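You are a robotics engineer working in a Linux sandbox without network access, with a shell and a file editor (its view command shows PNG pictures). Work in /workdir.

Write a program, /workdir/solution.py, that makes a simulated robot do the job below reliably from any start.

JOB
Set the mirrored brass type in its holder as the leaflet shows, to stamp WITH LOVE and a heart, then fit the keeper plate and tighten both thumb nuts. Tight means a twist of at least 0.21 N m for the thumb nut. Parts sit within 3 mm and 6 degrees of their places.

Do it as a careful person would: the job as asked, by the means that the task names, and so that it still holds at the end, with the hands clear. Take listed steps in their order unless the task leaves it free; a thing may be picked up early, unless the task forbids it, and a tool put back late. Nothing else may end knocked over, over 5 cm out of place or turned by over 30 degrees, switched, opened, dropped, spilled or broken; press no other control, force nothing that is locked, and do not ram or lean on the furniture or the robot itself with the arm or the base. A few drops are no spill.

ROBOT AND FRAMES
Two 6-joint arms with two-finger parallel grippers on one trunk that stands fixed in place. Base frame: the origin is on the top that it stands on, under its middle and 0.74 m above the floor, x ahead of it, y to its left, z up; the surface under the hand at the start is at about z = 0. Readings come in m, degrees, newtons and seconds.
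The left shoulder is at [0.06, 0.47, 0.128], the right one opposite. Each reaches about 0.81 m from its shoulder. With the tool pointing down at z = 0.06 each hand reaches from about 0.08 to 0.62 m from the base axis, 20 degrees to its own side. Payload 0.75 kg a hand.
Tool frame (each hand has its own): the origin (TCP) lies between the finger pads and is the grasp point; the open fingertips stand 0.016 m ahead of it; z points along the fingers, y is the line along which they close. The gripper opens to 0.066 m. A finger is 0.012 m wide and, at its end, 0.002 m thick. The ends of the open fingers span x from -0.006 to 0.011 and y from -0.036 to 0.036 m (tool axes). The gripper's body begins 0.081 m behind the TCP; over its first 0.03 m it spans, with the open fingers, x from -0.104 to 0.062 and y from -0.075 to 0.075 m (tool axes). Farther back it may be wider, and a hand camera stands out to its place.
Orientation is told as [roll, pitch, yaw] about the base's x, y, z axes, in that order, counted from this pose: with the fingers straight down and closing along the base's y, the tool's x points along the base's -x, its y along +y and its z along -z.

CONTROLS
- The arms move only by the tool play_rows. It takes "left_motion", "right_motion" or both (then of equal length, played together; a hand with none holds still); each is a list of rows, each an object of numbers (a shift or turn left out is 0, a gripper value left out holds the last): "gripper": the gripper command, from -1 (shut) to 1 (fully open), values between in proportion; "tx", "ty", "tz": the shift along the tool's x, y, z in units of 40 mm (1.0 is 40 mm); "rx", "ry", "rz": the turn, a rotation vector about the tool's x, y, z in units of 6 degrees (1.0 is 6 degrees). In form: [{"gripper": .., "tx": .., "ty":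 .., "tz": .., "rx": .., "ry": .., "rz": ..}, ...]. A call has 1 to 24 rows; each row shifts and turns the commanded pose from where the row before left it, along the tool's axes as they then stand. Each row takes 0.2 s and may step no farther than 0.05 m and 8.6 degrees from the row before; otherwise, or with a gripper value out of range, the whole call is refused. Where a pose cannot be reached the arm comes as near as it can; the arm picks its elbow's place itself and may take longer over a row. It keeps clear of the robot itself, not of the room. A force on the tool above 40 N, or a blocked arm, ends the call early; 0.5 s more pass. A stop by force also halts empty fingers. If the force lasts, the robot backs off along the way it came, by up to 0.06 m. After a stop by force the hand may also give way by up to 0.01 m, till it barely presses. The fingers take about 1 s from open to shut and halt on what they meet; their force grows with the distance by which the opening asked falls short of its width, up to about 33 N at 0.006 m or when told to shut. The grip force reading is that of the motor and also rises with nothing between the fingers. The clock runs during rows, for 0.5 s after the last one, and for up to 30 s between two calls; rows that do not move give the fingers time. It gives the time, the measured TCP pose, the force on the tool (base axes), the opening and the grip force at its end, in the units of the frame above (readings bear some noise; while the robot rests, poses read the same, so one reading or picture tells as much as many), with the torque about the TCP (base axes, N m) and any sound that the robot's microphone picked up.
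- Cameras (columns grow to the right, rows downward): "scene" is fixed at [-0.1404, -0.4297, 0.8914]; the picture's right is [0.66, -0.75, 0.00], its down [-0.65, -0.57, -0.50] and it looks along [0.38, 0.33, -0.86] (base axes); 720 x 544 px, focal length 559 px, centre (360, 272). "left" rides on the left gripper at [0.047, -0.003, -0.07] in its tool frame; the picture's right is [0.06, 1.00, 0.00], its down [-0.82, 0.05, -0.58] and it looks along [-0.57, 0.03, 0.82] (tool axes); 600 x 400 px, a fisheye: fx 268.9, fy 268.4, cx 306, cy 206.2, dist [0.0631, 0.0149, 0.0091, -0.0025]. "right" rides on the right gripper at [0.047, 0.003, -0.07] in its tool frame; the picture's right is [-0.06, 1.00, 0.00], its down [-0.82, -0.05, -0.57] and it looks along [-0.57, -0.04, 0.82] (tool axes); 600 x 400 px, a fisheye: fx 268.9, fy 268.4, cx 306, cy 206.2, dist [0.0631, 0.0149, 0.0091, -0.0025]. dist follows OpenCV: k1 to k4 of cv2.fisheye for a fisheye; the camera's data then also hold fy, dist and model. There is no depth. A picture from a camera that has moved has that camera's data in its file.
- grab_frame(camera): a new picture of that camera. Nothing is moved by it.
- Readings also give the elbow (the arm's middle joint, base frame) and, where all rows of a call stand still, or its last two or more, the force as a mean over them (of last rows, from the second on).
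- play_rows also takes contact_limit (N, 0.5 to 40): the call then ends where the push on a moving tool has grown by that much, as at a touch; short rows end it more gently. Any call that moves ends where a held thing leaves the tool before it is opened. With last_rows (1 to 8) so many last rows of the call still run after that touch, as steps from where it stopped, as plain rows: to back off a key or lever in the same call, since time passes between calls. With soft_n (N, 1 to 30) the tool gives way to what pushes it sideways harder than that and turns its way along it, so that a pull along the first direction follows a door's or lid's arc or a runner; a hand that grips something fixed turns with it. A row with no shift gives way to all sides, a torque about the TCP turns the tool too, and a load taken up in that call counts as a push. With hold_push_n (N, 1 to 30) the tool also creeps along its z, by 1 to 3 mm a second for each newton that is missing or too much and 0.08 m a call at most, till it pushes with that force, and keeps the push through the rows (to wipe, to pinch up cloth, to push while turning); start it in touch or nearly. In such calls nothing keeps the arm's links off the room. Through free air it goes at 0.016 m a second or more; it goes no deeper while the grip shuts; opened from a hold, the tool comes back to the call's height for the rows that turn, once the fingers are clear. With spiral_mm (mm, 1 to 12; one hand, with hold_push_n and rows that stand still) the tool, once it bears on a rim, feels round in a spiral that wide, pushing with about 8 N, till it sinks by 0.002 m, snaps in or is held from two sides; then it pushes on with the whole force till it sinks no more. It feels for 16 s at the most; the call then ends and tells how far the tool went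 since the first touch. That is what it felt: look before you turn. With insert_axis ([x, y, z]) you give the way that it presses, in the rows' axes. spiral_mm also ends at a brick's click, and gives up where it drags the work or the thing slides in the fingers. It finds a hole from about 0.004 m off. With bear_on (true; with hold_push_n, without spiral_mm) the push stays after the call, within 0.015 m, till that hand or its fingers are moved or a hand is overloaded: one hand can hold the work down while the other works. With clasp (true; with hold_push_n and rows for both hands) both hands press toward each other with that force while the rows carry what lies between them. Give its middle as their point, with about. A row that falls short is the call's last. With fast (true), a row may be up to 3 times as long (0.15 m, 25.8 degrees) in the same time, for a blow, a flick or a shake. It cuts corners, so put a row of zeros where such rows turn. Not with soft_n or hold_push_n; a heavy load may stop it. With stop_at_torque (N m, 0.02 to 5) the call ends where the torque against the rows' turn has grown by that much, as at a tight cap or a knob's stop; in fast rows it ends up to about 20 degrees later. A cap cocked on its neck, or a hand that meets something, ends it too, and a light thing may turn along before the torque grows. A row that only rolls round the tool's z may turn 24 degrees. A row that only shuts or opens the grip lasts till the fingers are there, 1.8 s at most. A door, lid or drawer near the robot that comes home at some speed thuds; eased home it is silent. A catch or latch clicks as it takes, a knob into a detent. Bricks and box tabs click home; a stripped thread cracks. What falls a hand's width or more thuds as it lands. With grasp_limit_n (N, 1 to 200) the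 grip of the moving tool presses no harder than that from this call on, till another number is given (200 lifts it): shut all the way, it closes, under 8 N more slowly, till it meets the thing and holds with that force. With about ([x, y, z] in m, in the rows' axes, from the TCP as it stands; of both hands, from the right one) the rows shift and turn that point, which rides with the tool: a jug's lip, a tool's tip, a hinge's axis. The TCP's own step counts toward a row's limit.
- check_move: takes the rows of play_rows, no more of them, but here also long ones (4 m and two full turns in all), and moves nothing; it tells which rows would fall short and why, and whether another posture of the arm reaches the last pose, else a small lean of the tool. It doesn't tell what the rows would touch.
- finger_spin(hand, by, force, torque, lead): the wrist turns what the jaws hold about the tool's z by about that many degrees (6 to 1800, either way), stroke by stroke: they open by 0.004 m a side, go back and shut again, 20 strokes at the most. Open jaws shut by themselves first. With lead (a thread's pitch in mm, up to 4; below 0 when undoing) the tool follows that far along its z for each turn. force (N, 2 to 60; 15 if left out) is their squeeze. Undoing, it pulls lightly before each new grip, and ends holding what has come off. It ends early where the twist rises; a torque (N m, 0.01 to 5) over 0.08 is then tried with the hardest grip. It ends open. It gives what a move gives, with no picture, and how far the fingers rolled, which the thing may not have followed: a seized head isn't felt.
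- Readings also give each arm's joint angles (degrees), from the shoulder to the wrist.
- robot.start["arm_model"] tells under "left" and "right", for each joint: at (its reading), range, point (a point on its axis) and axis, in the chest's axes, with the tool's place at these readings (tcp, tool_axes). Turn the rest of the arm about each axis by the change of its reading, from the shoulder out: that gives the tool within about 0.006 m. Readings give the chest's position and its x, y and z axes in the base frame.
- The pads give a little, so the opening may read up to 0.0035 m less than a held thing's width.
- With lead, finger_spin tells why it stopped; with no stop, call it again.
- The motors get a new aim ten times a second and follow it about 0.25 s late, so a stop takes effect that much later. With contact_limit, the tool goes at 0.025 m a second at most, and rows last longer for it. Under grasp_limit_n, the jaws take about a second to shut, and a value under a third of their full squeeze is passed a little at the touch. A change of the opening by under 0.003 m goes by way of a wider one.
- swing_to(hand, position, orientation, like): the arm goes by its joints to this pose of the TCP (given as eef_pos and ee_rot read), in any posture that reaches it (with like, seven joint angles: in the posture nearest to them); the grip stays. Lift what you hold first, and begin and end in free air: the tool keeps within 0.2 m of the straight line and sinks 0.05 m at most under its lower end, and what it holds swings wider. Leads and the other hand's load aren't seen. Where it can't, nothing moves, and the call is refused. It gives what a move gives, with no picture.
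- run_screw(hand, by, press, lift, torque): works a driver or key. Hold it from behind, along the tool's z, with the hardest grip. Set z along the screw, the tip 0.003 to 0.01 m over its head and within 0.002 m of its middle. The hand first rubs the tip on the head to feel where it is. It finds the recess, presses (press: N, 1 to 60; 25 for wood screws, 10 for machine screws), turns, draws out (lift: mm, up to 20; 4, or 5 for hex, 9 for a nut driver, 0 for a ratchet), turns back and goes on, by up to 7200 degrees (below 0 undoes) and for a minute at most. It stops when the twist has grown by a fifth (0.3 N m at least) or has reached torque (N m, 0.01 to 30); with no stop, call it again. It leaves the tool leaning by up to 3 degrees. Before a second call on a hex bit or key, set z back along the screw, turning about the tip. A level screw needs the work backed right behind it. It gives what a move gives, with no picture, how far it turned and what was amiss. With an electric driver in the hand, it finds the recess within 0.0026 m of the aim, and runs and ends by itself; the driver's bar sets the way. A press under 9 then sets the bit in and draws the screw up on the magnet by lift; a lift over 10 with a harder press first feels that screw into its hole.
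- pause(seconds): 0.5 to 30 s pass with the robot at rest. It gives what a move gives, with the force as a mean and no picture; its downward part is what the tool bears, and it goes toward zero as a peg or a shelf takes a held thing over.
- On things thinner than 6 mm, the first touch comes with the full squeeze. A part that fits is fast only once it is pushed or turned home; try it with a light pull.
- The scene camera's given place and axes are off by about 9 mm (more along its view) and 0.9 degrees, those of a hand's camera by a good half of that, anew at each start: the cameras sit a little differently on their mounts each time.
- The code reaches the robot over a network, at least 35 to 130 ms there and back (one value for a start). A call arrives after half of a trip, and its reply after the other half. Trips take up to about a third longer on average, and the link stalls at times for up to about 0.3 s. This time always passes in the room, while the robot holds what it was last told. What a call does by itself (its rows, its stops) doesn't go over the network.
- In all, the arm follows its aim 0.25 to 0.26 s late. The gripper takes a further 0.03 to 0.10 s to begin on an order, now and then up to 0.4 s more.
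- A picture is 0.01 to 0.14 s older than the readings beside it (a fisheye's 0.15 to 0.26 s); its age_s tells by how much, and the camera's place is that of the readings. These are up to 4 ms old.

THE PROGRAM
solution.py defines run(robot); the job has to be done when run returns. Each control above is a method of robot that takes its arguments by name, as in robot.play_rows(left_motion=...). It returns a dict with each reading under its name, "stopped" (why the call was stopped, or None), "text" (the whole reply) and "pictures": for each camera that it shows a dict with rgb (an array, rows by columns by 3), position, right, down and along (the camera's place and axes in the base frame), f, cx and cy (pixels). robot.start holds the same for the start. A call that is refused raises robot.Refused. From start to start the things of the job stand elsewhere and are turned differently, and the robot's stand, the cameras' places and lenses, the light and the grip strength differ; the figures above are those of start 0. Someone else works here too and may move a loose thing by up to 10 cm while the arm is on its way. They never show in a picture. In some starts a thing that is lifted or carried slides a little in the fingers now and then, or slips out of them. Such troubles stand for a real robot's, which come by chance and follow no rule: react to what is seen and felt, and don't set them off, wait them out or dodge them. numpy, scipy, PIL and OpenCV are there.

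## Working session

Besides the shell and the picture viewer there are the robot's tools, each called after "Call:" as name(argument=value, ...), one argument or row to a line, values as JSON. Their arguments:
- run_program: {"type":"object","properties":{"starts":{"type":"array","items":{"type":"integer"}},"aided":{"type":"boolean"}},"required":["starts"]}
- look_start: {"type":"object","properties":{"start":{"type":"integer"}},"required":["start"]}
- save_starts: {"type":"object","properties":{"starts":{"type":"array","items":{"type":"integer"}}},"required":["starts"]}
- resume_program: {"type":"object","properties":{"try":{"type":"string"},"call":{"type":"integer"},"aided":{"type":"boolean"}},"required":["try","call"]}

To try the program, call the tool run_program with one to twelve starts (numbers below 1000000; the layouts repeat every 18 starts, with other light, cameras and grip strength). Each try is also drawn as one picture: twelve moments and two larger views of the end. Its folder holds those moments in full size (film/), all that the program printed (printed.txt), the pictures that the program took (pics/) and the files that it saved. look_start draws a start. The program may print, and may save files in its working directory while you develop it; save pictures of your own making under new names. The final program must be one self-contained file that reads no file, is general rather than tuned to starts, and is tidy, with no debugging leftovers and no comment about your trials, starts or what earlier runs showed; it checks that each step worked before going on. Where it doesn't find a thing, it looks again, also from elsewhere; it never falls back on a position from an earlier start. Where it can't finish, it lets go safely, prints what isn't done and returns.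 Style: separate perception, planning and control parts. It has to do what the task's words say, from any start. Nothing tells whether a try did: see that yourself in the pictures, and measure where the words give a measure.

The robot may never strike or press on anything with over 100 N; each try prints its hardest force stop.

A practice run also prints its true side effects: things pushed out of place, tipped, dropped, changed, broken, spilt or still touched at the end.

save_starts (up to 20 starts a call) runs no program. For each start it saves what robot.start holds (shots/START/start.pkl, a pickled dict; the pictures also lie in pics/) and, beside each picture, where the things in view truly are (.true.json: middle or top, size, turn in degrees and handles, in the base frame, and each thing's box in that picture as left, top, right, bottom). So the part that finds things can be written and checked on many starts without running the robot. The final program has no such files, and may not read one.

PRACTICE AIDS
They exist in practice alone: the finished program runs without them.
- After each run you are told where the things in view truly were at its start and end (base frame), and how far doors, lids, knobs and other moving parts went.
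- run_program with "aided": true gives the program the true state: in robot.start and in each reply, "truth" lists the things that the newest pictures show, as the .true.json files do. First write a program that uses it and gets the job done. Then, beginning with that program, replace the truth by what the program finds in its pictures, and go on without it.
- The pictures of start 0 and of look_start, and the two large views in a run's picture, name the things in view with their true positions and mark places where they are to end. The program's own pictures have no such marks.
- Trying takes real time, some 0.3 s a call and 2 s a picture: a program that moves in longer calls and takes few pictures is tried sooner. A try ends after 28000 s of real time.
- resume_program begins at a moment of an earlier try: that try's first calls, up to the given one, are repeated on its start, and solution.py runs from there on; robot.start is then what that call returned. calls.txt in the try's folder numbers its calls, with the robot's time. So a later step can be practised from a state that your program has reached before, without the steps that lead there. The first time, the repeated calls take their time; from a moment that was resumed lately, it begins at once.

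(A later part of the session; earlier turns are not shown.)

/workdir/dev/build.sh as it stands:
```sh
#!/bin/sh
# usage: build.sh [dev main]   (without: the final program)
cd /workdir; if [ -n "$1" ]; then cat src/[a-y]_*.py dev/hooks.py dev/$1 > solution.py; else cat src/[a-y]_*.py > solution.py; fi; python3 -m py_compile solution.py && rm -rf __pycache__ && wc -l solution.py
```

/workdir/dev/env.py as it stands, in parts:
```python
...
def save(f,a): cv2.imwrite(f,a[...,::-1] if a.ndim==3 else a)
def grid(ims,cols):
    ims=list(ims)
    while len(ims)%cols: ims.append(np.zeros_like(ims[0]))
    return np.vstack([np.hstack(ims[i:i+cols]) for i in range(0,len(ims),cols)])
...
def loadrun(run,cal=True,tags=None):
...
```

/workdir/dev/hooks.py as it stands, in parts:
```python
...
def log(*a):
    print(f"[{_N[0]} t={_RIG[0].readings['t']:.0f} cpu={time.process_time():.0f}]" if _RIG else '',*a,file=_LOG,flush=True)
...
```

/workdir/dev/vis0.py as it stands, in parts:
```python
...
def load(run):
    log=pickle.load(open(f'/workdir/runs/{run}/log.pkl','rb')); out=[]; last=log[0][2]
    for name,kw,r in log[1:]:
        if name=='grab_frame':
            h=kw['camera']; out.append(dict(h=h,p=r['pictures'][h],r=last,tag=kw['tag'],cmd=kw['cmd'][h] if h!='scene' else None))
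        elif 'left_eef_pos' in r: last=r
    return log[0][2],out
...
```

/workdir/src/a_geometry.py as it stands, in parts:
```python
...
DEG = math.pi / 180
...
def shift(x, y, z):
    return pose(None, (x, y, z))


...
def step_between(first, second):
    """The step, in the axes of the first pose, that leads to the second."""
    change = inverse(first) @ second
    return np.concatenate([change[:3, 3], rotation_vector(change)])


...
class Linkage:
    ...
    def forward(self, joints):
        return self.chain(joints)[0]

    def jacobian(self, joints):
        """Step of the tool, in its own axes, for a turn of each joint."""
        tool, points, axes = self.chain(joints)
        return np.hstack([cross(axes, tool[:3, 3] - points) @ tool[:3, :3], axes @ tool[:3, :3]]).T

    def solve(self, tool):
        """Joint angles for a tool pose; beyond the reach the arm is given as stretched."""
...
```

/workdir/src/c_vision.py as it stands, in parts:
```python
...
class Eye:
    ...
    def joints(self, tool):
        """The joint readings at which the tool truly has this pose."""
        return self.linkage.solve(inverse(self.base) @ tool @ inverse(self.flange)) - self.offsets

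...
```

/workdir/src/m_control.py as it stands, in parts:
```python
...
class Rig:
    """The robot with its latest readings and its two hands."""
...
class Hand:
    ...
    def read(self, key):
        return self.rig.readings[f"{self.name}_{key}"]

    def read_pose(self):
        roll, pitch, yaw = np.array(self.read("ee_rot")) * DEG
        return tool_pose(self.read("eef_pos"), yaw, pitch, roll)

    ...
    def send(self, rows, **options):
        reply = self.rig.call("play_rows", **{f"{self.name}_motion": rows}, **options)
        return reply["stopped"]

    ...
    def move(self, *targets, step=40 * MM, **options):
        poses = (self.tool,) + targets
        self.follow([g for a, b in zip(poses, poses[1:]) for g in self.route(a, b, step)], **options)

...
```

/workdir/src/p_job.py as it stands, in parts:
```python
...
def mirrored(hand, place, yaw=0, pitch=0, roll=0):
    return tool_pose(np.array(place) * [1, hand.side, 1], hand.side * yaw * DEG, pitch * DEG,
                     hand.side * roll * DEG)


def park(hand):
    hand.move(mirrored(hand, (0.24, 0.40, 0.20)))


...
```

View /tmp/m1.png

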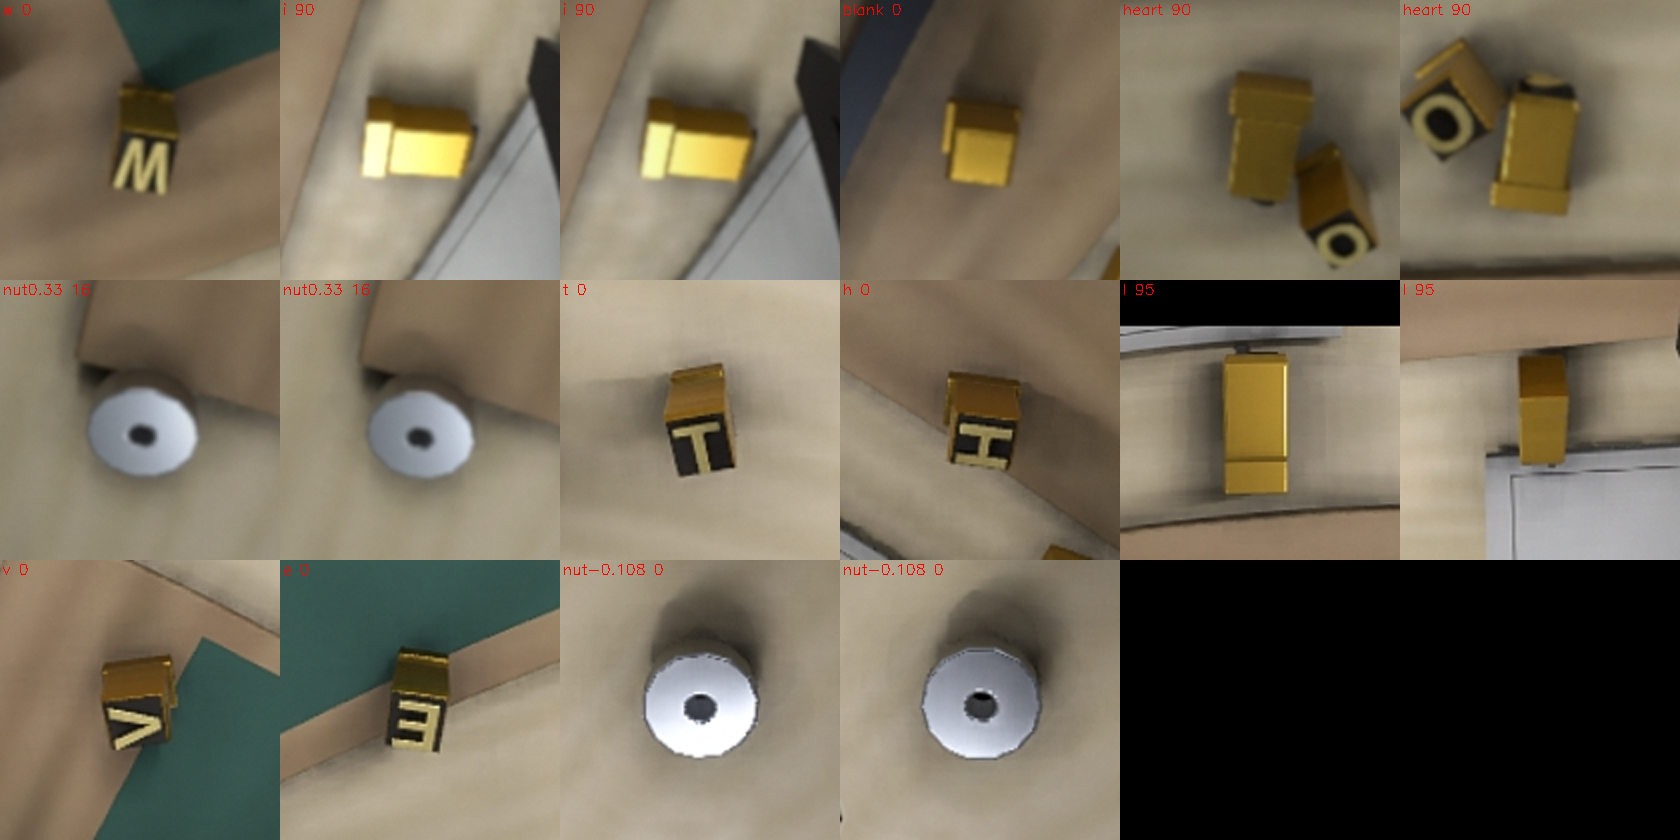

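View /tmp/m.png

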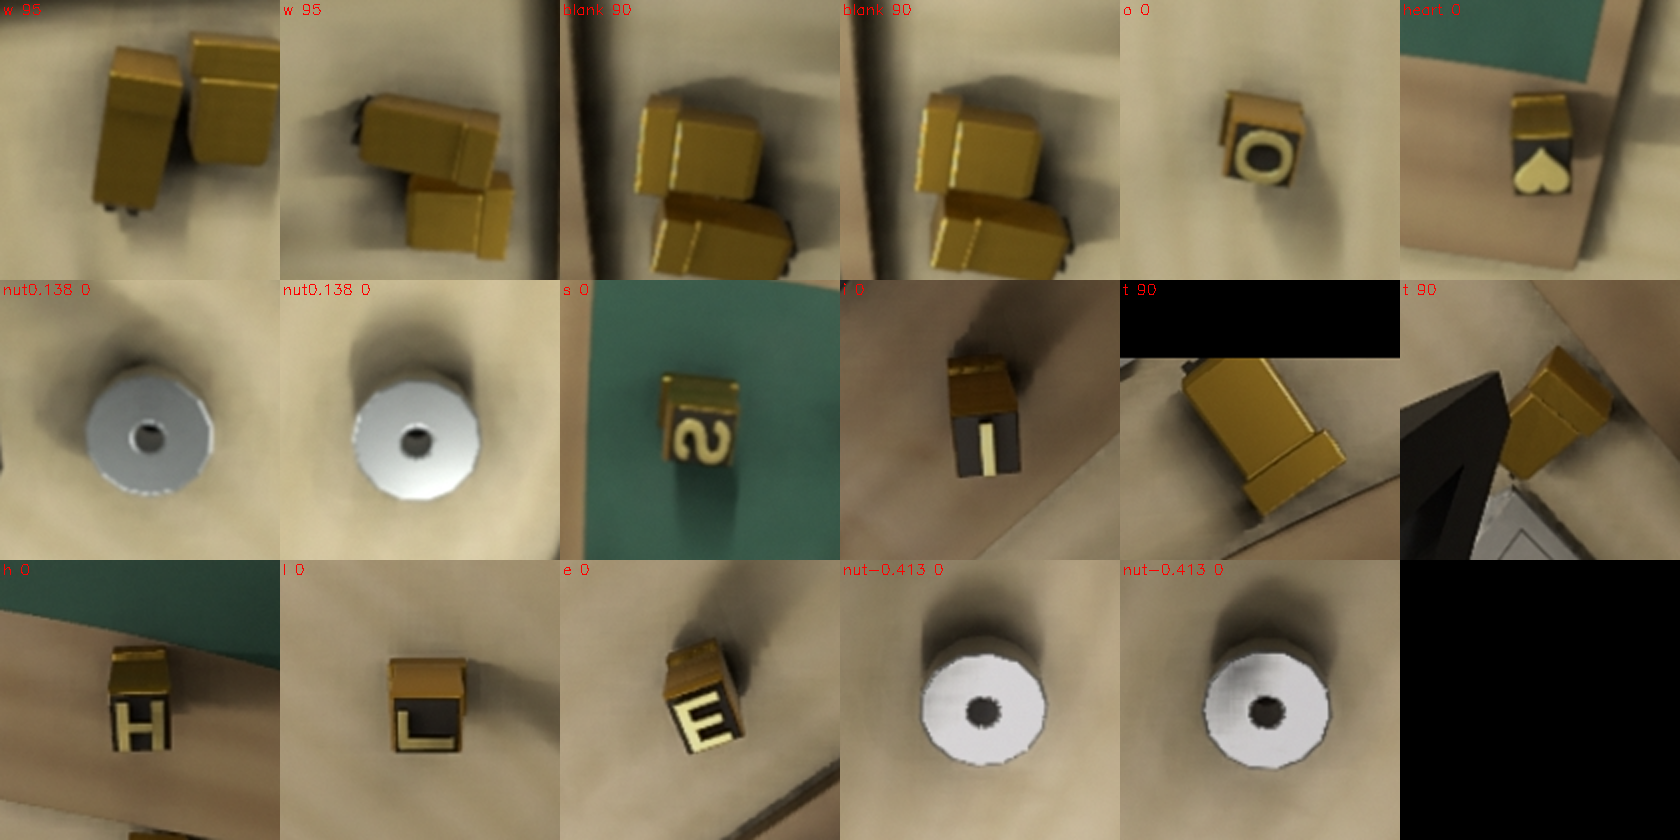

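```bash
cd /workdir; cat > dev/m_servo.py <<'E'
def run(robot):
    rig=Rig(robot); rng=np.random.default_rng(int(os.getcwd().split('start')[-1])); S=[]
    def play(h,cs,rest=0):
        ps=[h.linkage.forward(c) for c in cs]
        rows=[dict(zip(("tx","ty","tz","rx","ry","rz"),map(float,step_between(a,b)/([.04]*3+[6*DEG]*3)))) for a,b in zip(ps,ps[1:])]
        h.send(rows+[{}]*rest)
    def need(h,p):
        q=h.joints.copy()
        for _ in range(3):
            T=h.linkage.forward(q); J=T[:3,:3]@h.linkage.jacobian(q)[:3,:3]; q[:3]+=np.linalg.solve(J,p-T[:3,3])
        return q-h.joints
    band=np.array([.28,.68,.37,0,0,0])*DEG
    try:
      for h in rig.hands:
        if h.side>0: park(rig.hands[1])
        for rep in range(12):
            var=['relax2','relax3','keep','dither'][rep%4]
            T=mirrored(h,(rng.uniform(.15,.25),rng.uniform(-.05,.1),.11),rng.choice([-90,90]))
            h.band=np.array([.28,.68,.37,.1,.1,.2])*DEG
            h.move(shift(*rng.normal(size=2)*.02,.04)@T,T,rest=1); lead=h.lead*[1,1,1,0,0,0]
            if var!='keep': q=h.joints; play(h,[q+h.lead,q]); lead=np.zeros(6)
            p=T[:3,3].copy()
            for stage,(dp,n) in enumerate((((0,0,0),3),((0,0,-.012),3),((*rng.normal(size=2)*.0015,0),2))):
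                p=p+dp
                for it in range(n):
                    q=h.joints; e0=p-h.read_pose()[:3,3]; d=need(h,p); d[np.abs(d)<.015*DEG]=0; s=np.sign(d); t0=rig.readings['t']
                    pre=[q+s*band] if abs(d).max()>.6*DEG else []
                    if var[:5]=='relax': play(h,[q]+pre+[q+d+s*band]*(1+int(var[5]))+[q+d])
                    elif var=='keep':
                        l2=np.where(s!=0,s*band,lead); play(h,[q+lead]+pre+[q+d+l2],2); lead=l2
                    else:
                        sg=np.where(s==0,1,s); play(h,[q]+pre+[q+d+sg*band*a for a in(1.1,1.1,1.1,-1.15,-1.15,1.1,1.1,-1.05,-1.05,.95,.95,-.8,0)])
                    S.append((h.name,rep,var,stage,it,q,d,h.joints-q,e0,p-h.read_pose()[:3,3],rig.readings['t']-t0))
            q=h.joints; h.send([{}]*5); S.append((h.name,rep,var,3,0,q,0*q,h.joints-q,e0*0,p-h.read_pose()[:3,3],0))
            h.lead=lead
        park(h)
    except Exception: log(traceback.format_exc()); print('EXC')
    pickle.dump(S,open('S.pkl','wb'))
E
dev/build.sh m_servo.py
```

```text
874 solution.py
```

Call:
run_program(
  starts=[2,9],
)

```text
start 2: the program ran to its end; ended at 506 s after 261 calls; force stops 0; side effects: none; picture: runs/009_start2/film.png
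truly, at the start (base frame, m): steel type holder middle [0.204, 0.052, 0.027], turned -90.0 degrees; letter w type block middle [0.094, 0.346, 0.017], turned -170.0 degrees; letter i type block middle [0.123, -0.264, 0.007], turned -173.0 degrees; letter t type block middle [0.368, -0.129, 0.025], turned -109.0 degrees; letter h type block middle [0.129, 0.05, 0.007], turned 26.0 degrees; blank type block middle [0.262, 0.345, 0.021], turned 152.0 degrees; letter l type block middle [0.143, -0.195, 0.017], turned -97.0 degrees; letter o type block middle [0.117, 0.108, 0.017], turned 36.0 degrees; letter v type block middle [0.248, -0.28, 0.007], turned -69.0 degrees; letter e type block middle [0.203, -0.248, 0.025], turned -134.0 degrees; heart type block middle [0.154, 0.229, 0.025], turned 0.0 degrees; black keeper plate middle [0.292, 0.052, 0.023], turned -90.0 degrees; thumb nut middle [0.329, 0.358, 0.015], turned -118.0 degrees; thumb nut middle [0.384, -0.054, 0.015], turned -55.0 degrees; letter s type block middle [0.301, 0.252, 0.025], turned -90.0 degrees; type board middle [0.272, 0.052, 0.01], turned -90.0 degrees
truly, at the end (base frame, m): steel type holder middle [0.204, 0.052, 0.027], turned -90.0 degrees; letter w type block middle [0.094, 0.346, 0.017], turned -170.0 degrees; letter i type block middle [0.123, -0.264, 0.007], turned -173.0 degrees; letter t type block middle [0.368, -0.129, 0.025], turned -109.0 degrees; letter h type block middle [0.129, 0.05, 0.007], turned 26.0 degrees; blank type block middle [0.262, 0.345, 0.021], turned 152.0 degrees; letter l type block middle [0.143, -0.195, 0.017], turned -97.0 degrees; letter o type block middle [0.117, 0.108, 0.017], turned 36.0 degrees; letter v type block middle [0.248, -0.28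, 0.007], turned -69.0 degrees; letter e type block middle [0.203, -0.248, 0.025], turned -134.0 degrees; heart type block middle [0.154, 0.229, 0.025], turned 0.0 degrees; black keeper plate middle [0.292, 0.052, 0.023], turned -90.0 degrees; thumb nut middle [0.329, 0.358, 0.015], turned -118.0 degrees; thumb nut middle [0.384, -0.054, 0.015], turned -55.0 degrees; letter a type block middle [0.191, 0.282, 0.025], turned -90.0 degrees; letter n type block middle [0.246, 0.252, 0.025], turned -90.0 degrees

start 9: the program ran to its end; ended at 499 s after 261 calls; force stops 0; side effects: none; picture: runs/009_start9/film.png
truly, at the start (base frame, m): steel type holder middle [0.202, 0.06, 0.027], turned -90.0 degrees; letter w type block middle [0.384, 0.115, 0.025], turned -97.0 degrees; letter i type block middle [0.388, 0.068, 0.025], turned -83.0 degrees; letter t type block middle [0.232, -0.189, 0.025], turned 159.0 degrees; letter h type block middle [0.424, 0.045, 0.009], turned 105.0 degrees; blank type block middle [0.335, 0.049, 0.021], turned -86.0 degrees; letter l type block middle [0.117, -0.196, 0.009], turned 89.0 degrees; letter o type block middle [0.209, 0.419, 0.017], turned 63.0 degrees; letter v type block middle [0.207, -0.288, 0.017], turned -77.0 degrees; letter e type block middle [0.116, 0.054, 0.017], turned 89.0 degrees; heart type block middle [0.367, 0.399, 0.017], turned 68.0 degrees; black keeper plate middle [0.29, 0.06, 0.023], turned -90.0 degrees; thumb nut middle [0.075, 0.247, 0.007], turned 102.0 degrees; thumb nut middle [0.356, -0.025, 0.015], turned 113.0 degrees; letter s type block middle [0.3, 0.26, 0.025], turned -90.0 degrees; letter n type block middle [0.245, 0.26, 0.025], turned -90.0 degrees
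truly, at the end (base frame, m): steel type holder middle [0.202, 0.06, 0.027], turned -90.0 degrees; letter w type block middle [0.384, 0.115, 0.025], turned -97.0 degrees; letter i type block middle [0.388, 0.068, 0.025], turned -83.0 degrees; letter t type block middle [0.232, -0.189, 0.025], turned 159.0 degrees; letter h type block middle [0.424, 0.045, 0.009], turned 105.0 degrees; blank type block middle [0.335, 0.049, 0.021], turned -86.0 degrees; letter l type block middle [0.117, -0.196, 0.009], turned 89.0 degrees; letter o type block middle [0.209, 0.419, 0.017], turned 63.0 degrees; letter v type block middle [0.207, -0.288, 0.017], turned -77.0 degrees; letter e type block middle [0.116, 0.054, 0.017], turned 89.0 degrees; heart type block middle [0.367, 0.399, 0.017], turned 68.0 degrees; black keeper plate middle [0.29, 0.06, 0.023], turned -90.0 degrees; thumb nut middle [0.075, 0.247, 0.007], turned 102.0 degrees; thumb nut middle [0.356, -0.025, 0.015], turned 113.0 degrees; letter a type block middle [0.19, 0.29, 0.025], turned -90.0 degrees; letter n type block middle [0.245, 0.26, 0.025], turned -90.0 degrees
```

```bash
cd /workdir; cat > dev/v2.py <<'E'
import pickle,numpy as np,glob,sys
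np.set_printoptions(linewidth=220,precision=2,suppress=True)
S=sum([pickle.load(open(f,'rb')) for f in glob.glob(f'/workdir/runs/{sys.argv[1]}_*/S.pkl')],[])
for var in dict.fromkeys(s[2] for s in S):
    print(var, 'dt',np.mean([s[10] for s in S if s[2]==var and s[3]<3]).round(1))
    for k in dict.fromkeys(s[3:5] for s in S):
        X=[s for s in S if s[2]==var and s[3:5]==k]; r=lambda i,m: np.sqrt(np.mean([x[i]**2 for x in X],0))*m
        print(' ',k,'before',r(8,1e3),'after',r(9,1e3),'max',np.abs([x[9] for x in X]).max(0)*1e3,'joint miss',np.sqrt(np.mean([(x[7]-x[6])**2 for x in X],0))*57.3)
E
python3 dev/v2.py 009
```

```text
relax2 dt 1.5
  (0, 0) before [3.87 1.69 3.33] after [1.88 0.97 1.09] max [5.11 2.16 2.4 ] joint miss [0.21 0.19 0.2  0.11 0.28 0.1 ]
  (0, 1) before [1.88 0.97 1.09] after [1.33 0.9  0.96] max [3.09 1.78 2.3 ] joint miss [0.17 0.13 0.13 0.08 0.15 0.09]
  (0, 2) before [1.33 0.9  0.96] after [0.92 0.83 0.94] max [2.02 1.58 1.6 ] joint miss [0.12 0.12 0.25 0.14 0.25 0.08]
  (1, 0) before [ 0.92  0.83 12.21] after [0.77 1.01 0.96] max [1.78 1.77 1.9 ] joint miss [0.09 0.16 0.15 0.13 0.3  0.06]
  (1, 1) before [0.77 1.01 0.96] after [1.   0.93 1.57] max [1.82 2.2  3.3 ] joint miss [0.14 0.13 0.26 0.11 0.2  0.09]
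  (1, 2) before [1.   0.93 1.57] after [0.95 0.81 1.08] max [2.08 1.76 2.6 ] joint miss [0.14 0.1  0.21 0.13 0.2  0.07]
  (2, 0) before [1.64 1.67 1.08] after [0.7  1.03 0.96] max [1.42 1.65 1.7 ] joint miss [0.11 0.12 0.23 0.1  0.23 0.05]
  (2, 1) before [0.7  1.03 0.96] after [1.14 1.07 1.51] max [2.13 3.11 4.  ] joint miss [0.13 0.1  0.24 0.07 0.33 0.08]
  (3, 0) before [0. 0. 0.] after [1.09 1.03 1.56] max [2.13 2.91 4.3 ] joint miss [0.02 0.04 0.06 0.03 0.14 0.02]
relax3 dt 1.7
  (0, 0) before [1.23 1.18 1.96] after [1.03 1.19 1.5 ] max [2.52 2.03 3.1 ] joint miss [0.13 0.17 0.28 0.11 0.33 0.14]
  (0, 1) before [1.03 1.19 1.5 ] after [0.81 0.9  0.88] max [1.58 1.47 1.3 ] joint miss [0.11 0.18 0.22 0.11 0.21 0.08]
  (0, 2) before [0.81 0.9  0.88] after [0.76 0.91 1.2 ] max [1.72 1.59 2.1 ] joint miss [0.09 0.22 0.26 0.09 0.19 0.06]
  (1, 0) before [ 0.76  0.91 11.94] after [0.78 0.62 1.47] max [1.88 1.07 4.  ] joint miss [0.09 0.23 0.21 0.08 0.25 0.1 ]
  (1, 1) before [0.78 0.62 1.47] after [0.87 1.3  1.51] max [1.55 2.23 4.6 ] joint miss [0.1  0.22 0.27 0.12 0.29 0.1 ]
  (1, 2) before [0.87 1.3  1.51] after [0.86 0.91 1.3 ] max [1.94 1.99 2.8 ] joint miss [0.12 0.14 0.22 0.13 0.27 0.08]
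  (2, 0) before [2.28 1.32 1.3 ] after [1.01 1.   1.24] max [1.65 1.7  2.7 ] joint miss [0.13 0.2  0.28 0.08 0.27 0.06]
  (2, 1) before [1.01 1.   1.24] after [0.93 0.8  1.28] max [1.54 1.76 2.4 ] joint miss [0.1  0.17 0.19 0.11 0.21 0.05]
  (3, 0) before [0. 0. 0.] after [0.89 0.82 1.27] max [1.54 1.76 2.5 ] joint miss [0.02 0.03 0.06 0.06 0.1  0.04]
keep dt 1.3
  (0, 0) before [1.47 1.13 2.21] after [1.16 0.67 1.54] max [2.01 1.07 2.8 ] joint miss [0.13 0.22 0.22 0.09 0.24 0.1 ]
  (0, 1) before [1.16 0.67 1.54] after [0.81 0.95 1.22] max [1.49 1.72 3.  ] joint miss [0.12 0.11 0.25 0.09 0.3  0.15]
  (0, 2) before [0.81 0.95 1.22] after [1.01 0.9  1.12] max [2.06 1.44 2.1 ] joint miss [0.14 0.12 0.25 0.08 0.24 0.05]
  (1, 0) before [ 1.01  0.9  11.83] after [0.66 0.79 1.44] max [1.41 1.53 2.4 ] joint miss [0.07 0.2  0.15 0.06 0.31 0.08]
  (1, 1) before [0.66 0.79 1.44] after [0.63 0.66 1.35] max [1.63 1.78 2.7 ] joint miss [0.05 0.22 0.23 0.1  0.23 0.07]
  (1, 2) before [0.63 0.66 1.35] after [0.52 0.79 1.41] max [1.   1.94 3.7 ] joint miss [0.08 0.2  0.21 0.12 0.23 0.1 ]
  (2, 0) before [1.1  2.12 1.41] after [1.09 1.02 1.  ] max [2.05 2.07 2.4 ] joint miss [0.14 0.24 0.29 0.14 0.16 0.08]
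  (2, 1) before [1.09 1.02 1.  ] after [0.5  1.08 0.93] max [0.86 2.53 1.4 ] joint miss [0.06 0.17 0.24 0.08 0.18 0.06]
  (3, 0) before [0. 0. 0.] after [0.6  1.17 1.04] max [0.96 2.63 1.7 ] joint miss [0.02 0.06 0.11 0.04 0.07 0.03]
dither dt 3.3
  (0, 0) before [1.98 1.33 1.47] after [1.45 1.47 1.6 ] max [2.88 2.73 4.  ] joint miss [0.19 0.22 0.4  0.13 0.37 0.18]
  (0, 1) before [1.45 1.47 1.6 ] after [0.67 1.15 0.93] max [1.45 2.65 1.7 ] joint miss [0.08 0.13 0.24 0.06 0.2  0.08]
  (0, 2) before [0.67 1.15 0.93] after [0.63 1.29 0.82] max [1.27 2.75 1.8 ] joint miss [0.08 0.13 0.28 0.12 0.22 0.09]
  (1, 0) before [ 0.63  1.29 11.49] after [0.79 0.97 1.12] max [1.45 1.73 2.7 ] joint miss [0.09 0.12 0.29 0.1  0.19 0.07]
  (1, 1) before [0.79 0.97 1.12] after [0.74 1.1  1.42] max [1.15 2.48 2.8 ] joint miss [0.08 0.09 0.38 0.11 0.38 0.08]
  (1, 2) before [0.74 1.1  1.42] after [0.88 1.   1.58] max [1.67 2.21 3.4 ] joint miss [0.08 0.19 0.34 0.13 0.35 0.07]
  (2, 0) before [1.19 1.96 1.58] after [0.92 0.87 1.03] max [1.92 1.94 2.7 ] joint miss [0.07 0.11 0.18 0.11 0.32 0.07]
  (2, 1) before [0.92 0.87 1.03] after [0.92 0.8  1.34] max [2.04 1.57 2.4 ] joint miss [0.1  0.14 0.17 0.11 0.21 0.1 ]
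  (3, 0) before [0. 0. 0.] after [0.92 0.71 1.29] max [1.94 1.37 2.4 ] joint miss [0.01 0.02 0.05 0.03 0.05 0.03]
```

```bash
cd /workdir; cat > dev/v2b.py <<'E'
import pickle,numpy as np,glob,sys
np.set_printoptions(linewidth=220,precision=2,suppress=True,floatmode='fixed',sign=' ')
S=pickle.load(open('/workdir/runs/009_start2/S.pkl','rb'))
for s in S[18:27]+S[54:63]+S[36:45]:
    print(s[2],s[3],s[4],'d',s[6][:3]*57.3,'got',s[7]*57.3,'err',s[9]*1e3)
D=pickle.load(open('/workdir/runs/008_start6/dump.pkl','rb'))['servo']
q0=D[0][2]; c0=D[0][1]
for t,c,q,ja,T in D[:10]+D[34:58]+D[-6:]: print(t,(c-c0)*57.3,(q-q0)*57.3,np.array(ja)-D[0][3])
E
python3 dev/v2b.py
```

```text
keep 0 0 d [ 0.05 -0.18  0.17] got [ 0.11 -0.35  0.53 -0.03 -0.28  0.21] err [-0.17 -0.68  0.40]
keep 0 1 d [-0.05  0.03 -0.13] got [-0.16 -0.02 -0.18  0.06  0.07 -0.18] err [ 0.73  0.22 -0.70]
keep 0 2 d [ 0.09  0.09  0.00] got [ 0.15  0.33 -0.34 -0.03  0.24 -0.04] err [-0.57  0.42  0.30]
keep 1 0 d [-0.05  1.39  0.00] got [-0.08  1.11  0.02  0.04 -0.40  0.02] err [-0.37  1.42 -2.20]
keep 1 1 d [ 0.00  0.08  0.31] got [-0.10  0.15  0.69  0.00  0.11 -0.01] err [ 1.63 -1.78  2.50]
keep 1 2 d [ 0.11 -0.02 -0.47] got [ 0.16 -0.07 -0.40  0.16 -0.00 -0.07] err [-0.77 -0.58 -0.10]
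keep 2 0 d [-0.14  0.24 -0.38] got [ 0.04  0.18 -0.15 -0.29 -0.25  0.20] err [-0.48 -0.32  0.70]
keep 2 1 d [-0.07 -0.07 -0.02] got [-0.04 -0.01 -0.17  0.06  0.06  0.05] err [-0.58  0.28 -0.30]
keep 3 0 d [-0.00  0.00  0.00] got [-0.01 -0.01 -0.07 -0.00  0.07 -0.02] err [-0.48  0.38 -0.70]
keep 0 0 d [-0.18 -0.08  0.22] got [-0.28 -0.02  0.12 -0.00 -0.09  0.02] err [ 0.42  1.04 -0.10]
keep 0 1 d [ 0.10 -0.10  0.17] got [ 0.01 -0.13  0.08  0.03  0.14  0.00] err [ 0.52  0.14 -0.60]
keep 0 2 d [ 0.07  0.09  0.00] got [ 0.06  0.24  0.18  0.04 -0.01  0.05] err [ 0.32 -0.96  2.00]
keep 1 0 d [ 0.00  1.63 -0.33] got [ 0.05  1.67 -0.27  0.08 -0.26 -0.18] err [-0.78  0.34  0.60]
keep 1 1 d [-0.09 -0.17  0.12] got [ 0.00 -0.24 -0.02 -0.23  0.23  0.18] err [ 0.12  0.04 -1.20]
keep 1 2 d [ 0.02  0.18 -0.02] got [ 0.10  0.23 -0.09 -0.06 -0.01  0.12] err [-0.48  0.24  0.00]
keep 2 0 d [-0.10 -0.28  0.41] got [-0.17 -0.51  0.55  0.10 -0.07 -0.00] err [ 0.27 -0.31 -1.00]
keep 2 1 d [ 0.02  0.20 -0.09] got [ 0.13  0.31 -0.15  0.01  0.15  0.02] err [-0.63 -0.51  0.50]
keep 3 0 d [-0.00  0.00  0.00] got [ 0.01  0.05 -0.10  0.00  0.05  0.01] err [-0.83 -0.21  0.40]
relax2 0 0 d [ 0.09 -0.21  0.17] got [-0.02 -0.41  0.30  0.33 -0.21 -0.02] err [-0.31  0.06 -0.90]
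relax2 0 1 d [-0.04  0.10  0.03] got [-0.15  0.15  0.05 -0.20  0.18  0.01] err [ 1.69 -0.24  0.50]
relax2 0 2 d [ 0.20  0.04 -0.15] got [ 0.11  0.06 -0.13  0.20  0.01 -0.15] err [ 0.09 -0.14  0.30]
relax2 1 0 d [ 0.00  1.64 -0.17] got [-0.01  1.62 -0.03 -0.08  0.12  0.01] err [ 0.69 -0.94  0.50]
relax2 1 1 d [ 0.05  0.08 -0.22] got [ 0.34  0.05 -0.42 -0.19  0.12  0.10] err [-1.71  0.06 -1.20]
relax2 1 2 d [-0.21  0.09  0.11] got [-0.54  0.06  0.07  0.26 -0.31 -0.12] err [ 1.19  1.76 -0.40]
relax2 2 0 d [ 0.31 -0.32  0.58] got [ 0.50 -0.25  0.65 -0.13 -0.15  0.04] err [-1.02 -0.22  0.90]
relax2 2 1 d [-0.14 -0.14  0.04] got [-0.31 -0.05  0.08  0.03  0.06 -0.02] err [ 1.28 -0.12  0.90]
relax2 3 0 d [-0.00  0.00  0.00] got [-0.03 -0.03  0.02  0.07 -0.12 -0.05] err [ 1.18  0.18  0.80]
centre [ 0.00  0.00  0.00  0.00  0.00  0.00] [ 0.00  0.00  0.00  0.00  0.00  0.00] [ 0.00  0.00  0.00  0.00  0.00  0.00  0.00]
zero [ 0.00  0.00  0.00  0.00  0.00  0.00] [ 0.01  0.01 -0.04 -0.00  0.02 -0.09] [ 0.00  0.00  0.00  0.00  0.00  0.00  0.00]
zero [ 0.00  0.00  0.00  0.00  0.00  0.00] [ 0.01  0.03 -0.09 -0.00  0.05 -0.10] [ 0.00  0.00  0.00  0.00  0.00  0.00  0.00]
zero [ 0.00  0.00  0.00  0.00  0.00  0.00] [ 0.01  0.05 -0.15 -0.00  0.10 -0.10] [ 0.00  0.00  0.00  0.00  0.00  0.00  0.00]
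tiny [ 0.01  0.00  0.00  0.00  0.00  0.00] [ 0.03  0.08 -0.25 -0.03  0.07 -0.08] [ 0.00  0.00  0.00 -0.10  0.00  0.00  0.00]
tiny [ 0.00  0.00  0.00  0.00  0.00  0.00] [ 0.04  0.03 -0.20 -0.06 -0.02 -0.04] [ 0.00  0.00  0.00 -0.20  0.00  0.00  0.10]
tiny [ 0.01  0.00  0.00  0.00  0.00  0.00] [ 0.04  0.08 -0.35 -0.06  0.07 -0.05] [ 0.00  0.00  0.00 -0.20  0.00  0.00  0.10]
tiny [ 0.00  0.00  0.00  0.00  0.00  0.00] [ 0.03  0.05 -0.38 -0.06  0.13 -0.07] [ 0.00  0.00  0.00 -0.30  0.00  0.00  0.10]
tiny [ 0.01  0.00  0.00  0.00  0.00  0.00] [ 0.01 -0.02 -0.30  0.01 -0.01 -0.09] [ 0.00  0.00  0.00 -0.30  0.00  0.00  0.10]
tiny [ 0.00  0.00  0.00  0.00  0.00  0.00] [ 0.01  0.00 -0.33  0.01  0.00 -0.09] [ 0.00  0.00  0.00 -0.30  0.00  0.00  0.10]
q4+1 [ 0.00  0.00  0.00  0.00  0.10  0.00] [ 0.01  0.35 -1.45 -0.27  0.52 -0.30] [ 0.00  0.40  0.00 -1.50  0.30  0.50  0.20]
q4+1 [ 0.00  0.00  0.00  0.00  0.20  0.00] [ 0.01  0.40 -1.53 -0.24  0.96 -0.26] [ 0.00  0.40  0.00 -1.40  0.20  0.90  0.20]
q4+1 [ 0.00  0.00  0.00  0.00  0.30  0.00] [ 0.01  0.40 -1.53 -0.24  0.96 -0.26] [ 0.00  0.40  0.00 -1.40  0.20  0.90  0.20]
q4+1 [ 0.00  0.00  0.00  0.00  0.40  0.00] [ 0.01  0.40 -1.53 -0.24  0.96 -0.26] [ 0.00  0.40  0.00 -1.50  0.20  0.90  0.20]
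q4+1 [ 0.00  0.00  0.00  0.00  0.50  0.00] [ 0.02  0.43 -1.57 -0.24  0.98 -0.25] [ 0.00  0.40  0.00 -1.50  0.20  0.90  0.20]
q4+1 [ 0.00  0.00  0.00  0.00  0.60  0.00] [-0.02  0.41 -1.52 -0.12  1.34 -0.35] [ 0.00  0.40  0.00 -1.40  0.10  1.30  0.30]
q4-1 [ 0.00  0.00  0.00  0.00  0.50  0.00] [ 0.01  0.44 -1.59 -0.18  1.50 -0.24] [ 0.00  0.40  0.00 -1.40  0.10  1.40  0.30]
q4-1 [ 0.00  0.00  0.00  0.00  0.40  0.00] [ 0.02  0.46 -1.64 -0.18  1.54 -0.24] [ 0.00  0.40  0.00 -1.50  0.10  1.40  0.30]
q4-1 [ 0.00  0.00  0.00  0.00  0.30  0.00] [ 0.02  0.41 -1.56 -0.21  1.41 -0.21] [ 0.00  0.40  0.00 -1.50  0.10  1.40  0.30]
q4-1 [ 0.00  0.00  0.00  0.00  0.20  0.00] [ 0.04  0.43 -1.49 -0.01  0.62 -0.23] [ 0.00  0.40  0.00 -1.40 -0.10  0.50  0.30]
q4-1 [ 0.00  0.00  0.00  0.00  0.10  0.00] [ 0.03  0.42 -1.46  0.02  0.70 -0.26] [ 0.00  0.40  0.00 -1.40 -0.10  0.60  0.30]
q4-1 [ 0.00  0.00  0.00  0.00  0.00  0.00] [ 0.03  0.47 -1.53 -0.14  0.57 -0.20] [ 0.00  0.40  0.00 -1.40  0.10  0.40  0.30]
q4-1 [ 0.00  0.00  0.00  0.00 -0.10  0.00] [ 0.03  0.44 -1.49 -0.14  0.55 -0.21] [ 0.00  0.40  0.00 -1.40  0.10  0.40  0.30]
q4-1 [ 0.00  0.00  0.00  0.00 -0.20  0.00] [-0.00  0.44 -1.49 -0.08  0.73 -0.28] [ 0.00  0.40  0.00 -1.40  0.10  0.70  0.30]
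q4-1 [ 0.00  0.00  0.00  0.00 -0.30  0.00] [ 0.00  0.46 -1.53 -0.08  0.75 -0.27] [ 0.00  0.40  0.00 -1.50  0.10  0.70  0.30]
q4-1 [ 0.00  0.00  0.00  0.00 -0.40  0.00] [ 0.01  0.43 -1.51 -0.30  0.10 -0.23] [ 0.00  0.40  0.00 -1.50  0.20  0.10  0.30]
q4-1 [ 0.00  0.00  0.00  0.00 -0.50  0.00] [-0.02  0.42 -1.49 -0.11  0.02 -0.30] [ 0.00  0.40  0.00 -1.50  0.10  0.00  0.30]
q4-1 [ 0.00  0.00  0.00  0.00 -0.60  0.00] [-0.02  0.42 -1.49 -0.11  0.02 -0.30] [ 0.00  0.40  0.00 -1.50  0.10  0.00  0.30]
q4+1 [ 0.00  0.00  0.00  0.00 -0.50  0.00] [-0.02  0.42 -1.48 -0.11  0.01 -0.30] [ 0.00  0.40  0.00 -1.50  0.10  0.00  0.30]
q4+1 [ 0.00  0.00  0.00  0.00 -0.40  0.00] [ 0.01  0.46 -1.49 -0.14 -0.11 -0.25] [ 0.00  0.40  0.00 -1.50  0.10 -0.10  0.30]
q4+1 [ 0.00  0.00  0.00  0.00 -0.30  0.00] [-0.03  0.46 -1.33 -0.11 -0.18 -0.28] [ 0.00  0.40  0.00 -1.30  0.10 -0.20  0.30]
q4+1 [ 0.00  0.00  0.00  0.00 -0.20  0.00] [-0.01  0.44 -1.29 -0.05  0.32 -0.23] [ 0.00  0.40  0.00 -1.20  0.00  0.30  0.30]
q4+1 [ 0.00  0.00  0.00  0.00 -0.10  0.00] [-0.01  0.46 -1.33 -0.05  0.33 -0.24] [ 0.00  0.40  0.00 -1.30  0.00  0.30  0.30]
q4+1 [ 0.00  0.00  0.00  0.00  0.00  0.00] [-0.00  0.46 -1.32 -0.08  0.23 -0.21] [ 0.00  0.40  0.00 -1.30  0.00  0.20  0.30]
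sh [ 0.00  0.40  0.00  0.00  0.00  0.00] [-0.33  0.65 -1.37 -0.03  0.58 -0.39] [ 0.30  0.60  0.00 -1.20  0.00  0.50  0.40]
sh [ 0.00  0.00  0.00  0.00  0.00  0.00] [-0.31  0.63 -1.41 -0.14  0.66 -0.46] [ 0.30  0.60  0.00 -1.40  0.10  0.70  0.40]
sh [ 0.00  0.40  0.00  0.00  0.00  0.00] [-0.31  0.63 -1.42 -0.16  0.27 -0.41] [ 0.30  0.60  0.00 -1.40  0.10  0.20  0.40]
sh [ 0.00  0.00  0.00  0.00  0.00  0.00] [-0.25  0.63 -1.47 -0.17  0.62 -0.50] [ 0.20  0.60  0.00 -1.40  0.10  0.60  0.40]
sh [ 0.00  0.40  0.00  0.00  0.00  0.00] [-0.24  0.66 -1.53 -0.13  0.44 -0.47] [ 0.20  0.60  0.00 -1.40  0.10  0.40  0.40]
sh [ 0.00  0.00  0.00  0.00  0.00  0.00] [-0.23  0.68 -1.59 -0.16  0.38 -0.44] [ 0.20  0.70  0.00 -1.50  0.10  0.30  0.40]
```

```bash
cd /workdir; cat > dev/v2c.py <<'E'
import pickle,numpy as np,glob,sys
np.set_printoptions(linewidth=220,precision=2,suppress=True,floatmode='fixed',sign=' ')
S=sum([pickle.load(open(f,'rb')) for f in glob.glob(f'/workdir/runs/009_*/S.pkl')],[])
M=np.array([(s[7]-s[6])*57.3 for s in S]).reshape(-1,9,6); Dd=np.array([s[6]*57.3 for s in S]).reshape(-1,9,6); var=np.array([s[2] for s in S])[::9]
for v in('keep','relax3','relax2','dither'):
    m=M[var==v][:,:8]; d=Dd[var==v][:,:8]
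    print(v,'lag1',(m[:,1:]*m[:,:-1]).mean((0,1))/(m**2).mean((0,1)),'mean',m.mean((0,1)))
    s=np.sign(d[...,:3]); rev=s[:,1:]*s[:,:-1]<0; o=(m[...,:3]*s)[:,1:]
    print('  overshoot rev',[o[...,j][rev[...,j]].mean().round(2) for j in range(3)],[o[...,j][rev[...,j]].std().round(2) for j in range(3)],'same',[o[...,j][~rev[...,j]].mean().round(2) for j in range(3)],[o[...,j][~rev[...,j]].std().round(2) for j in range(3)])
m=M[:,:8].reshape(-1,6); print(np.corrcoef(m.T))
d=Dd[:,:8].reshape(-1,6)[:,:3]; print(np.corrcoef(np.sign(d).T,m.T)[:3,3:])
E
python3 dev/v2c.py
```

```text
keep lag1 [-0.39 -0.37 -0.25 -0.49 -0.39 -0.16] mean [ 0.01 -0.01  0.01  0.01 -0.00  0.01]
  overshoot rev [np.float64(0.02), np.float64(0.05), np.float64(0.05)] [np.float64(0.11), np.float64(0.17), np.float64(0.22)] same [np.float64(0.02), np.float64(0.06), np.float64(0.09)] [np.float64(0.08), np.float64(0.18), np.float64(0.22)]
relax3 lag1 [-0.44 -0.41 -0.18 -0.31 -0.34 -0.27] mean [-0.01  0.02 -0.05 -0.00  0.01 -0.01]
  overshoot rev [np.float64(0.03), np.float64(0.04), np.float64(0.06)] [np.float64(0.11), np.float64(0.21), np.float64(0.24)] same [np.float64(0.04), np.float64(0.07), np.float64(0.09)] [np.float64(0.09), np.float64(0.16), np.float64(0.2)]
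relax2 lag1 [-0.55 -0.15 -0.20 -0.52 -0.14 -0.07] mean [-0.00 -0.01  0.01  0.01  0.00 -0.01]
  overshoot rev [np.float64(0.08), np.float64(-0.02), np.float64(0.07)] [np.float64(0.13), np.float64(0.14), np.float64(0.23)] same [np.float64(0.01), np.float64(0.02), np.float64(0.07)] [np.float64(0.09), np.float64(0.11), np.float64(0.17)]
dither lag1 [-0.17 -0.25 -0.46 -0.48 -0.38 -0.28] mean [-0.00 -0.01  0.03 -0.00 -0.02  0.00]
  overshoot rev [np.float64(0.01), np.float64(0.02), np.float64(0.05)] [np.float64(0.08), np.float64(0.12), np.float64(0.28)] same [np.float64(0.02), np.float64(0.08), np.float64(0.14)] [np.float64(0.09), np.float64(0.12), np.float64(0.23)]
[[ 1.00 -0.00  0.00 -0.33 -0.01  0.32]
 [-0.00  1.00 -0.56  0.01  0.24 -0.05]
 [ 0.00 -0.56  1.00 -0.02 -0.49  0.02]
 [-0.33  0.01 -0.02  1.00 -0.02 -0.28]
 [-0.01  0.24 -0.49 -0.02  1.00  0.06]
 [ 0.32 -0.05  0.02 -0.28  0.06  1.00]]
[[ 0.33  0.08 -0.04 -0.01 -0.02  0.07]
 [-0.03  0.28 -0.17 -0.01  0.01 -0.01]
 [-0.07 -0.09  0.32  0.07 -0.02 -0.10]]
```

```bash
cd /workdir; cat > dev/m_servo2.py <<'E'
def run(robot):
    rig=Rig(robot); S=[]; h=rig.hands[0]
    try:
        park(rig.hands[1]); T=mirrored(h,(.2,.05,.11),-90); h.move(T,rest=1)
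        q=h.joints; ps=[h.linkage.forward(c) for c in (q+h.lead,q)]
        h.send([dict(zip(("tx","ty","tz","rx","ry","rz"),map(float,step_between(*ps)/([.04]*3+[6*DEG]*3))))]+[{}]*3)
        for name,rows,opt in (('tiny',lambda s:[{'tz':.002*s}],{}),('tiny6',lambda s:[{'tz':.0004*s}]*6,{}),('limit',lambda s:[{'tz':.002*s}],{'contact_limit':10}),
             ('grip',lambda s:[{'gripper':.5+.2*s}],{}),('10mm',lambda s:[{'tz':.25*s},{},{}],{}),('10mm5',lambda s:[{'tz':.05*s}]*5+[{},{}],{}),('10lim',lambda s:[{'tz':.25*s},{},{}],{'contact_limit':25})):
            for i in range(20):
                h.send(rows((-1)**i),**opt); S.append((name,i,h.joints,h.read('joint angles'),h.read_pose()[:3,3],rig.readings['t'],h.read('contact_force')))
    except Exception: log(traceback.format_exc()); print('EXC')
    pickle.dump(S,open('S.pkl','wb'))
E
dev/build.sh m_servo2.py
```

```text
848 solution.py
```

Call:
run_program(
  starts=[2],
)

```text
start 2: the program ran to its end; ended at 190 s after 143 calls; force stops 0; side effects: none; picture: runs/010_start2/film.png
truly, at the start (base frame, m): steel type holder middle [0.204, 0.052, 0.027], turned -90.0 degrees; letter w type block middle [0.094, 0.346, 0.017], turned -170.0 degrees; letter i type block middle [0.123, -0.264, 0.007], turned -173.0 degrees; letter t type block middle [0.368, -0.129, 0.025], turned -109.0 degrees; letter h type block middle [0.129, 0.05, 0.007], turned 26.0 degrees; blank type block middle [0.262, 0.345, 0.021], turned 152.0 degrees; letter l type block middle [0.143, -0.195, 0.017], turned -97.0 degrees; letter o type block middle [0.117, 0.108, 0.017], turned 36.0 degrees; letter v type block middle [0.248, -0.28, 0.007], turned -69.0 degrees; letter e type block middle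 [0.203, -0.248, 0.025], turned -134.0 degrees; heart type block middle [0.154, 0.229, 0.025], turned 0.0 degrees; black keeper plate middle [0.292, 0.052, 0.023], turned -90.0 degrees; thumb nut middle [0.329, 0.358, 0.015], turned -118.0 degrees; thumb nut middle [0.384, -0.054, 0.015], turned -55.0 degrees; letter s type block middle [0.301, 0.252, 0.025], turned -90.0 degrees; type board middle [0.272, 0.052, 0.01], turned -90.0 degrees
truly, at the end (base frame, m): steel type holder middle [0.204, 0.052, 0.027], turned -90.0 degrees; letter w type block middle [0.094, 0.346, 0.017], turned -170.0 degrees; letter i type block middle [0.123, -0.264, 0.007], turned -173.0 degrees; letter t type block middle [0.368, -0.129, 0.025], turned -109.0 degrees; letter h type block middle [0.129, 0.05, 0.007], turned 26.0 degrees; blank type block middle [0.262, 0.345, 0.021], turned 152.0 degrees; letter l type block middle [0.143, -0.195, 0.017], turned -97.0 degrees; letter o type block middle [0.117, 0.108, 0.017], turned 36.0 degrees; letter v type block middle [0.248, -0.28, 0.007], turned -69.0 degrees; letter e type block middle [0.203, -0.248, 0.025], turned -134.0 degrees; heart type block middle [0.154, 0.229, 0.025], turned 0.0 degrees; black keeper plate middle [0.292, 0.052, 0.023], turned -90.0 degrees; thumb nut middle [0.329, 0.358, 0.015], turned -118.0 degrees; thumb nut middle [0.384, -0.054, 0.015], turned -55.0 degrees; type board middle [0.272, 0.052, 0.01], turned -90.0 degrees; letter n type block middle [0.246, 0.252, 0.025], turned -90.0 degrees
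```

```bash
cd /workdir; cat > dev/v2d.py <<'E'
import pickle,numpy as np,glob,sys
np.set_printoptions(linewidth=220,precision=2,suppress=True,floatmode='fixed',sign=' ')
S=pickle.load(open('/workdir/runs/010_start2/S.pkl','rb'))
for n in dict.fromkeys(s[0] for s in S):
    X=[s for s in S if s[0]==n][2:]
    f=lambda i,m: np.sqrt((np.diff(np.array([x[i] for x in X],float)[::2],axis=0)**2).mean(0)/4+(np.diff(np.array([x[i] for x in X],float)[1::2],axis=0)**2).mean(0)/4)*m
    print(n,'dt',round((X[-1][5]-X[0][5])/17,2),'q',f(2,57.3),'ja',f(3,1),'p',f(4,1e3),'F',f(6,1),'swing',(np.mean([x[4] for x in X[::2]],0)-np.mean([x[4] for x in X[1::2]],0))*1e3,np.mean([x[6] for x in X[::2]],0),np.mean([x[6] for x in X[1::2]],0))
E
python3 dev/v2d.py
```

```text
tiny dt 0.83 q [ 0.01  0.02  0.03  0.03  0.03  0.02] ja [ 0.03  0.03  0.00  0.00  0.00  0.00  0.00] p [ 0.07  0.04  0.16] F [ 0.69  0.81  0.45] swing [ 0.00  0.02 -0.11] [ 0.38 -1.06 -0.48] [ 0.60 -1.36 -0.47]
tiny6 dt 1.81 q [ 0.01  0.02  0.03  0.03  0.03  0.02] ja [ 0.00  0.04  0.00  0.00  0.02  0.02  0.00] p [ 0.09  0.05  0.12] F [ 0.62  0.41  0.48] swing [ 0.02 -0.01 -0.06] [ 0.06 -0.83 -0.01] [ 0.30 -0.46 -0.17]
limit dt 0.85 q [ 0.00  0.01  0.01  0.00  0.01  0.00] ja [ 0.00  0.00  0.00  0.00  0.00  0.00  0.00] p [ 0.04  0.04  0.04] F [ 0.55  0.52  0.54] swing [ 0.00  0.00  0.00] [ 0.16  0.03  0.28] [-0.09 -0.66 -0.20]
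grip dt 1.05 q [ 0.02  0.02  0.04  0.08  0.14  0.02] ja [ 0.00  0.00  0.00  0.03  0.09  0.14  0.00] p [ 0.29  0.46  0.11] F [ 0.65  1.58  0.52] swing [ 0.01 -0.02  0.00] [-0.13  0.56 -0.38] [-0.11  0.30  0.09]
10mm dt 1.22 q [ 0.02  0.04  0.13  0.03  0.09  0.02] ja [ 0.00  0.00  0.00  0.13  0.03  0.10  0.00] p [ 0.14  0.36  0.62] F [ 0.56  0.45  0.46] swing [ 1.16 -3.71 -1.46] [ 0.21 -1.09  1.37] [-0.47  1.54 -1.22]
10mm5 dt 2.02 q [ 0.02  0.03  0.10  0.03  0.06  0.03] ja [ 0.00  0.03  0.00  0.10  0.02  0.05  0.04] p [ 0.15  0.32  0.43] F [ 0.80  0.59  0.28] swing [ 1.01 -3.41 -1.83] [ 0.32 -0.84  0.84] [-0.41  1.12 -1.29]
10lim dt 1.43 q [ 0.02  0.02  0.13  0.03  0.08  0.04] ja [ 0.00  0.04  0.00  0.14  0.00  0.11  0.00] p [ 0.20  0.45  0.68] F [ 0.36  0.35  0.50] swing [ 1.04 -3.37 -1.82] [ 0.54 -1.09  0.94] [-0.34  1.51 -1.58]
```

```bash
cd /workdir; cat > dev/v3.py <<'E'
exec(open('/workdir/dev/env.py').read())
ims=[]
for run,idx in (('007_start2',(1,13)),('007_start9',(2,14)),('008_start1',(2,3)),('008_start15',(2,12)),('008_start16',(3,17)),('008_start6',(3,14))):
    D,eyes,P=loadrun(run,tags=lambda t:t=='survey')
    for i in idx[:1 if len(ims)>=8 else 2]:
        p=P[i]; c=p.rgb.astype(np.float32)+12; y=np.log((c[...,1]*.7+c[...,0]*.3)/c[...,2]); ref=np.median(y[p.clear>0]); 
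        print(run,i,round(ref,2),np.percentile(y[p.clear>0]-ref,[1,10,90,97,99]))
        ims.append(np.hstack([p.rgb,cv2.applyColorMap(np.clip((y-ref+.2)*255/1.0,0,255).astype(np.uint8),cv2.COLORMAP_TURBO)[...,::-1]]))
save('/tmp/m.png',cv2.resize(grid(ims,2),None,fx=.8,fy=.8,interpolation=cv2.INTER_AREA))
E
python3 dev/v3.py
```

```text
007_start2 1 0.23 [-0.29 -0.18  0.1   0.13  0.14]
007_start2 13 0.23 [-0.27 -0.15  0.14  0.16  0.25]
007_start9 2 0.15 [-0.26 -0.13  0.16  0.22  0.85]
007_start9 14 0.2 [-0.27 -0.2   0.1   0.14  0.66]
008_start1 2 0.15 [-0.28 -0.16  0.14  0.25  0.76]
008_start1 3 0.19 [-0.29 -0.23  0.1   0.13  0.71]
008_start15 2 0.14 [-0.26 -0.13  0.16  0.3   0.85]
008_start15 12 0.2 [-0.26 -0.16  0.13  0.15  0.37]
008_start16 3 0.17 [-0.29 -0.22  0.1   0.13  0.73]
008_start6 3 0.22 [-0.27 -0.21  0.13  0.16  0.56]
```

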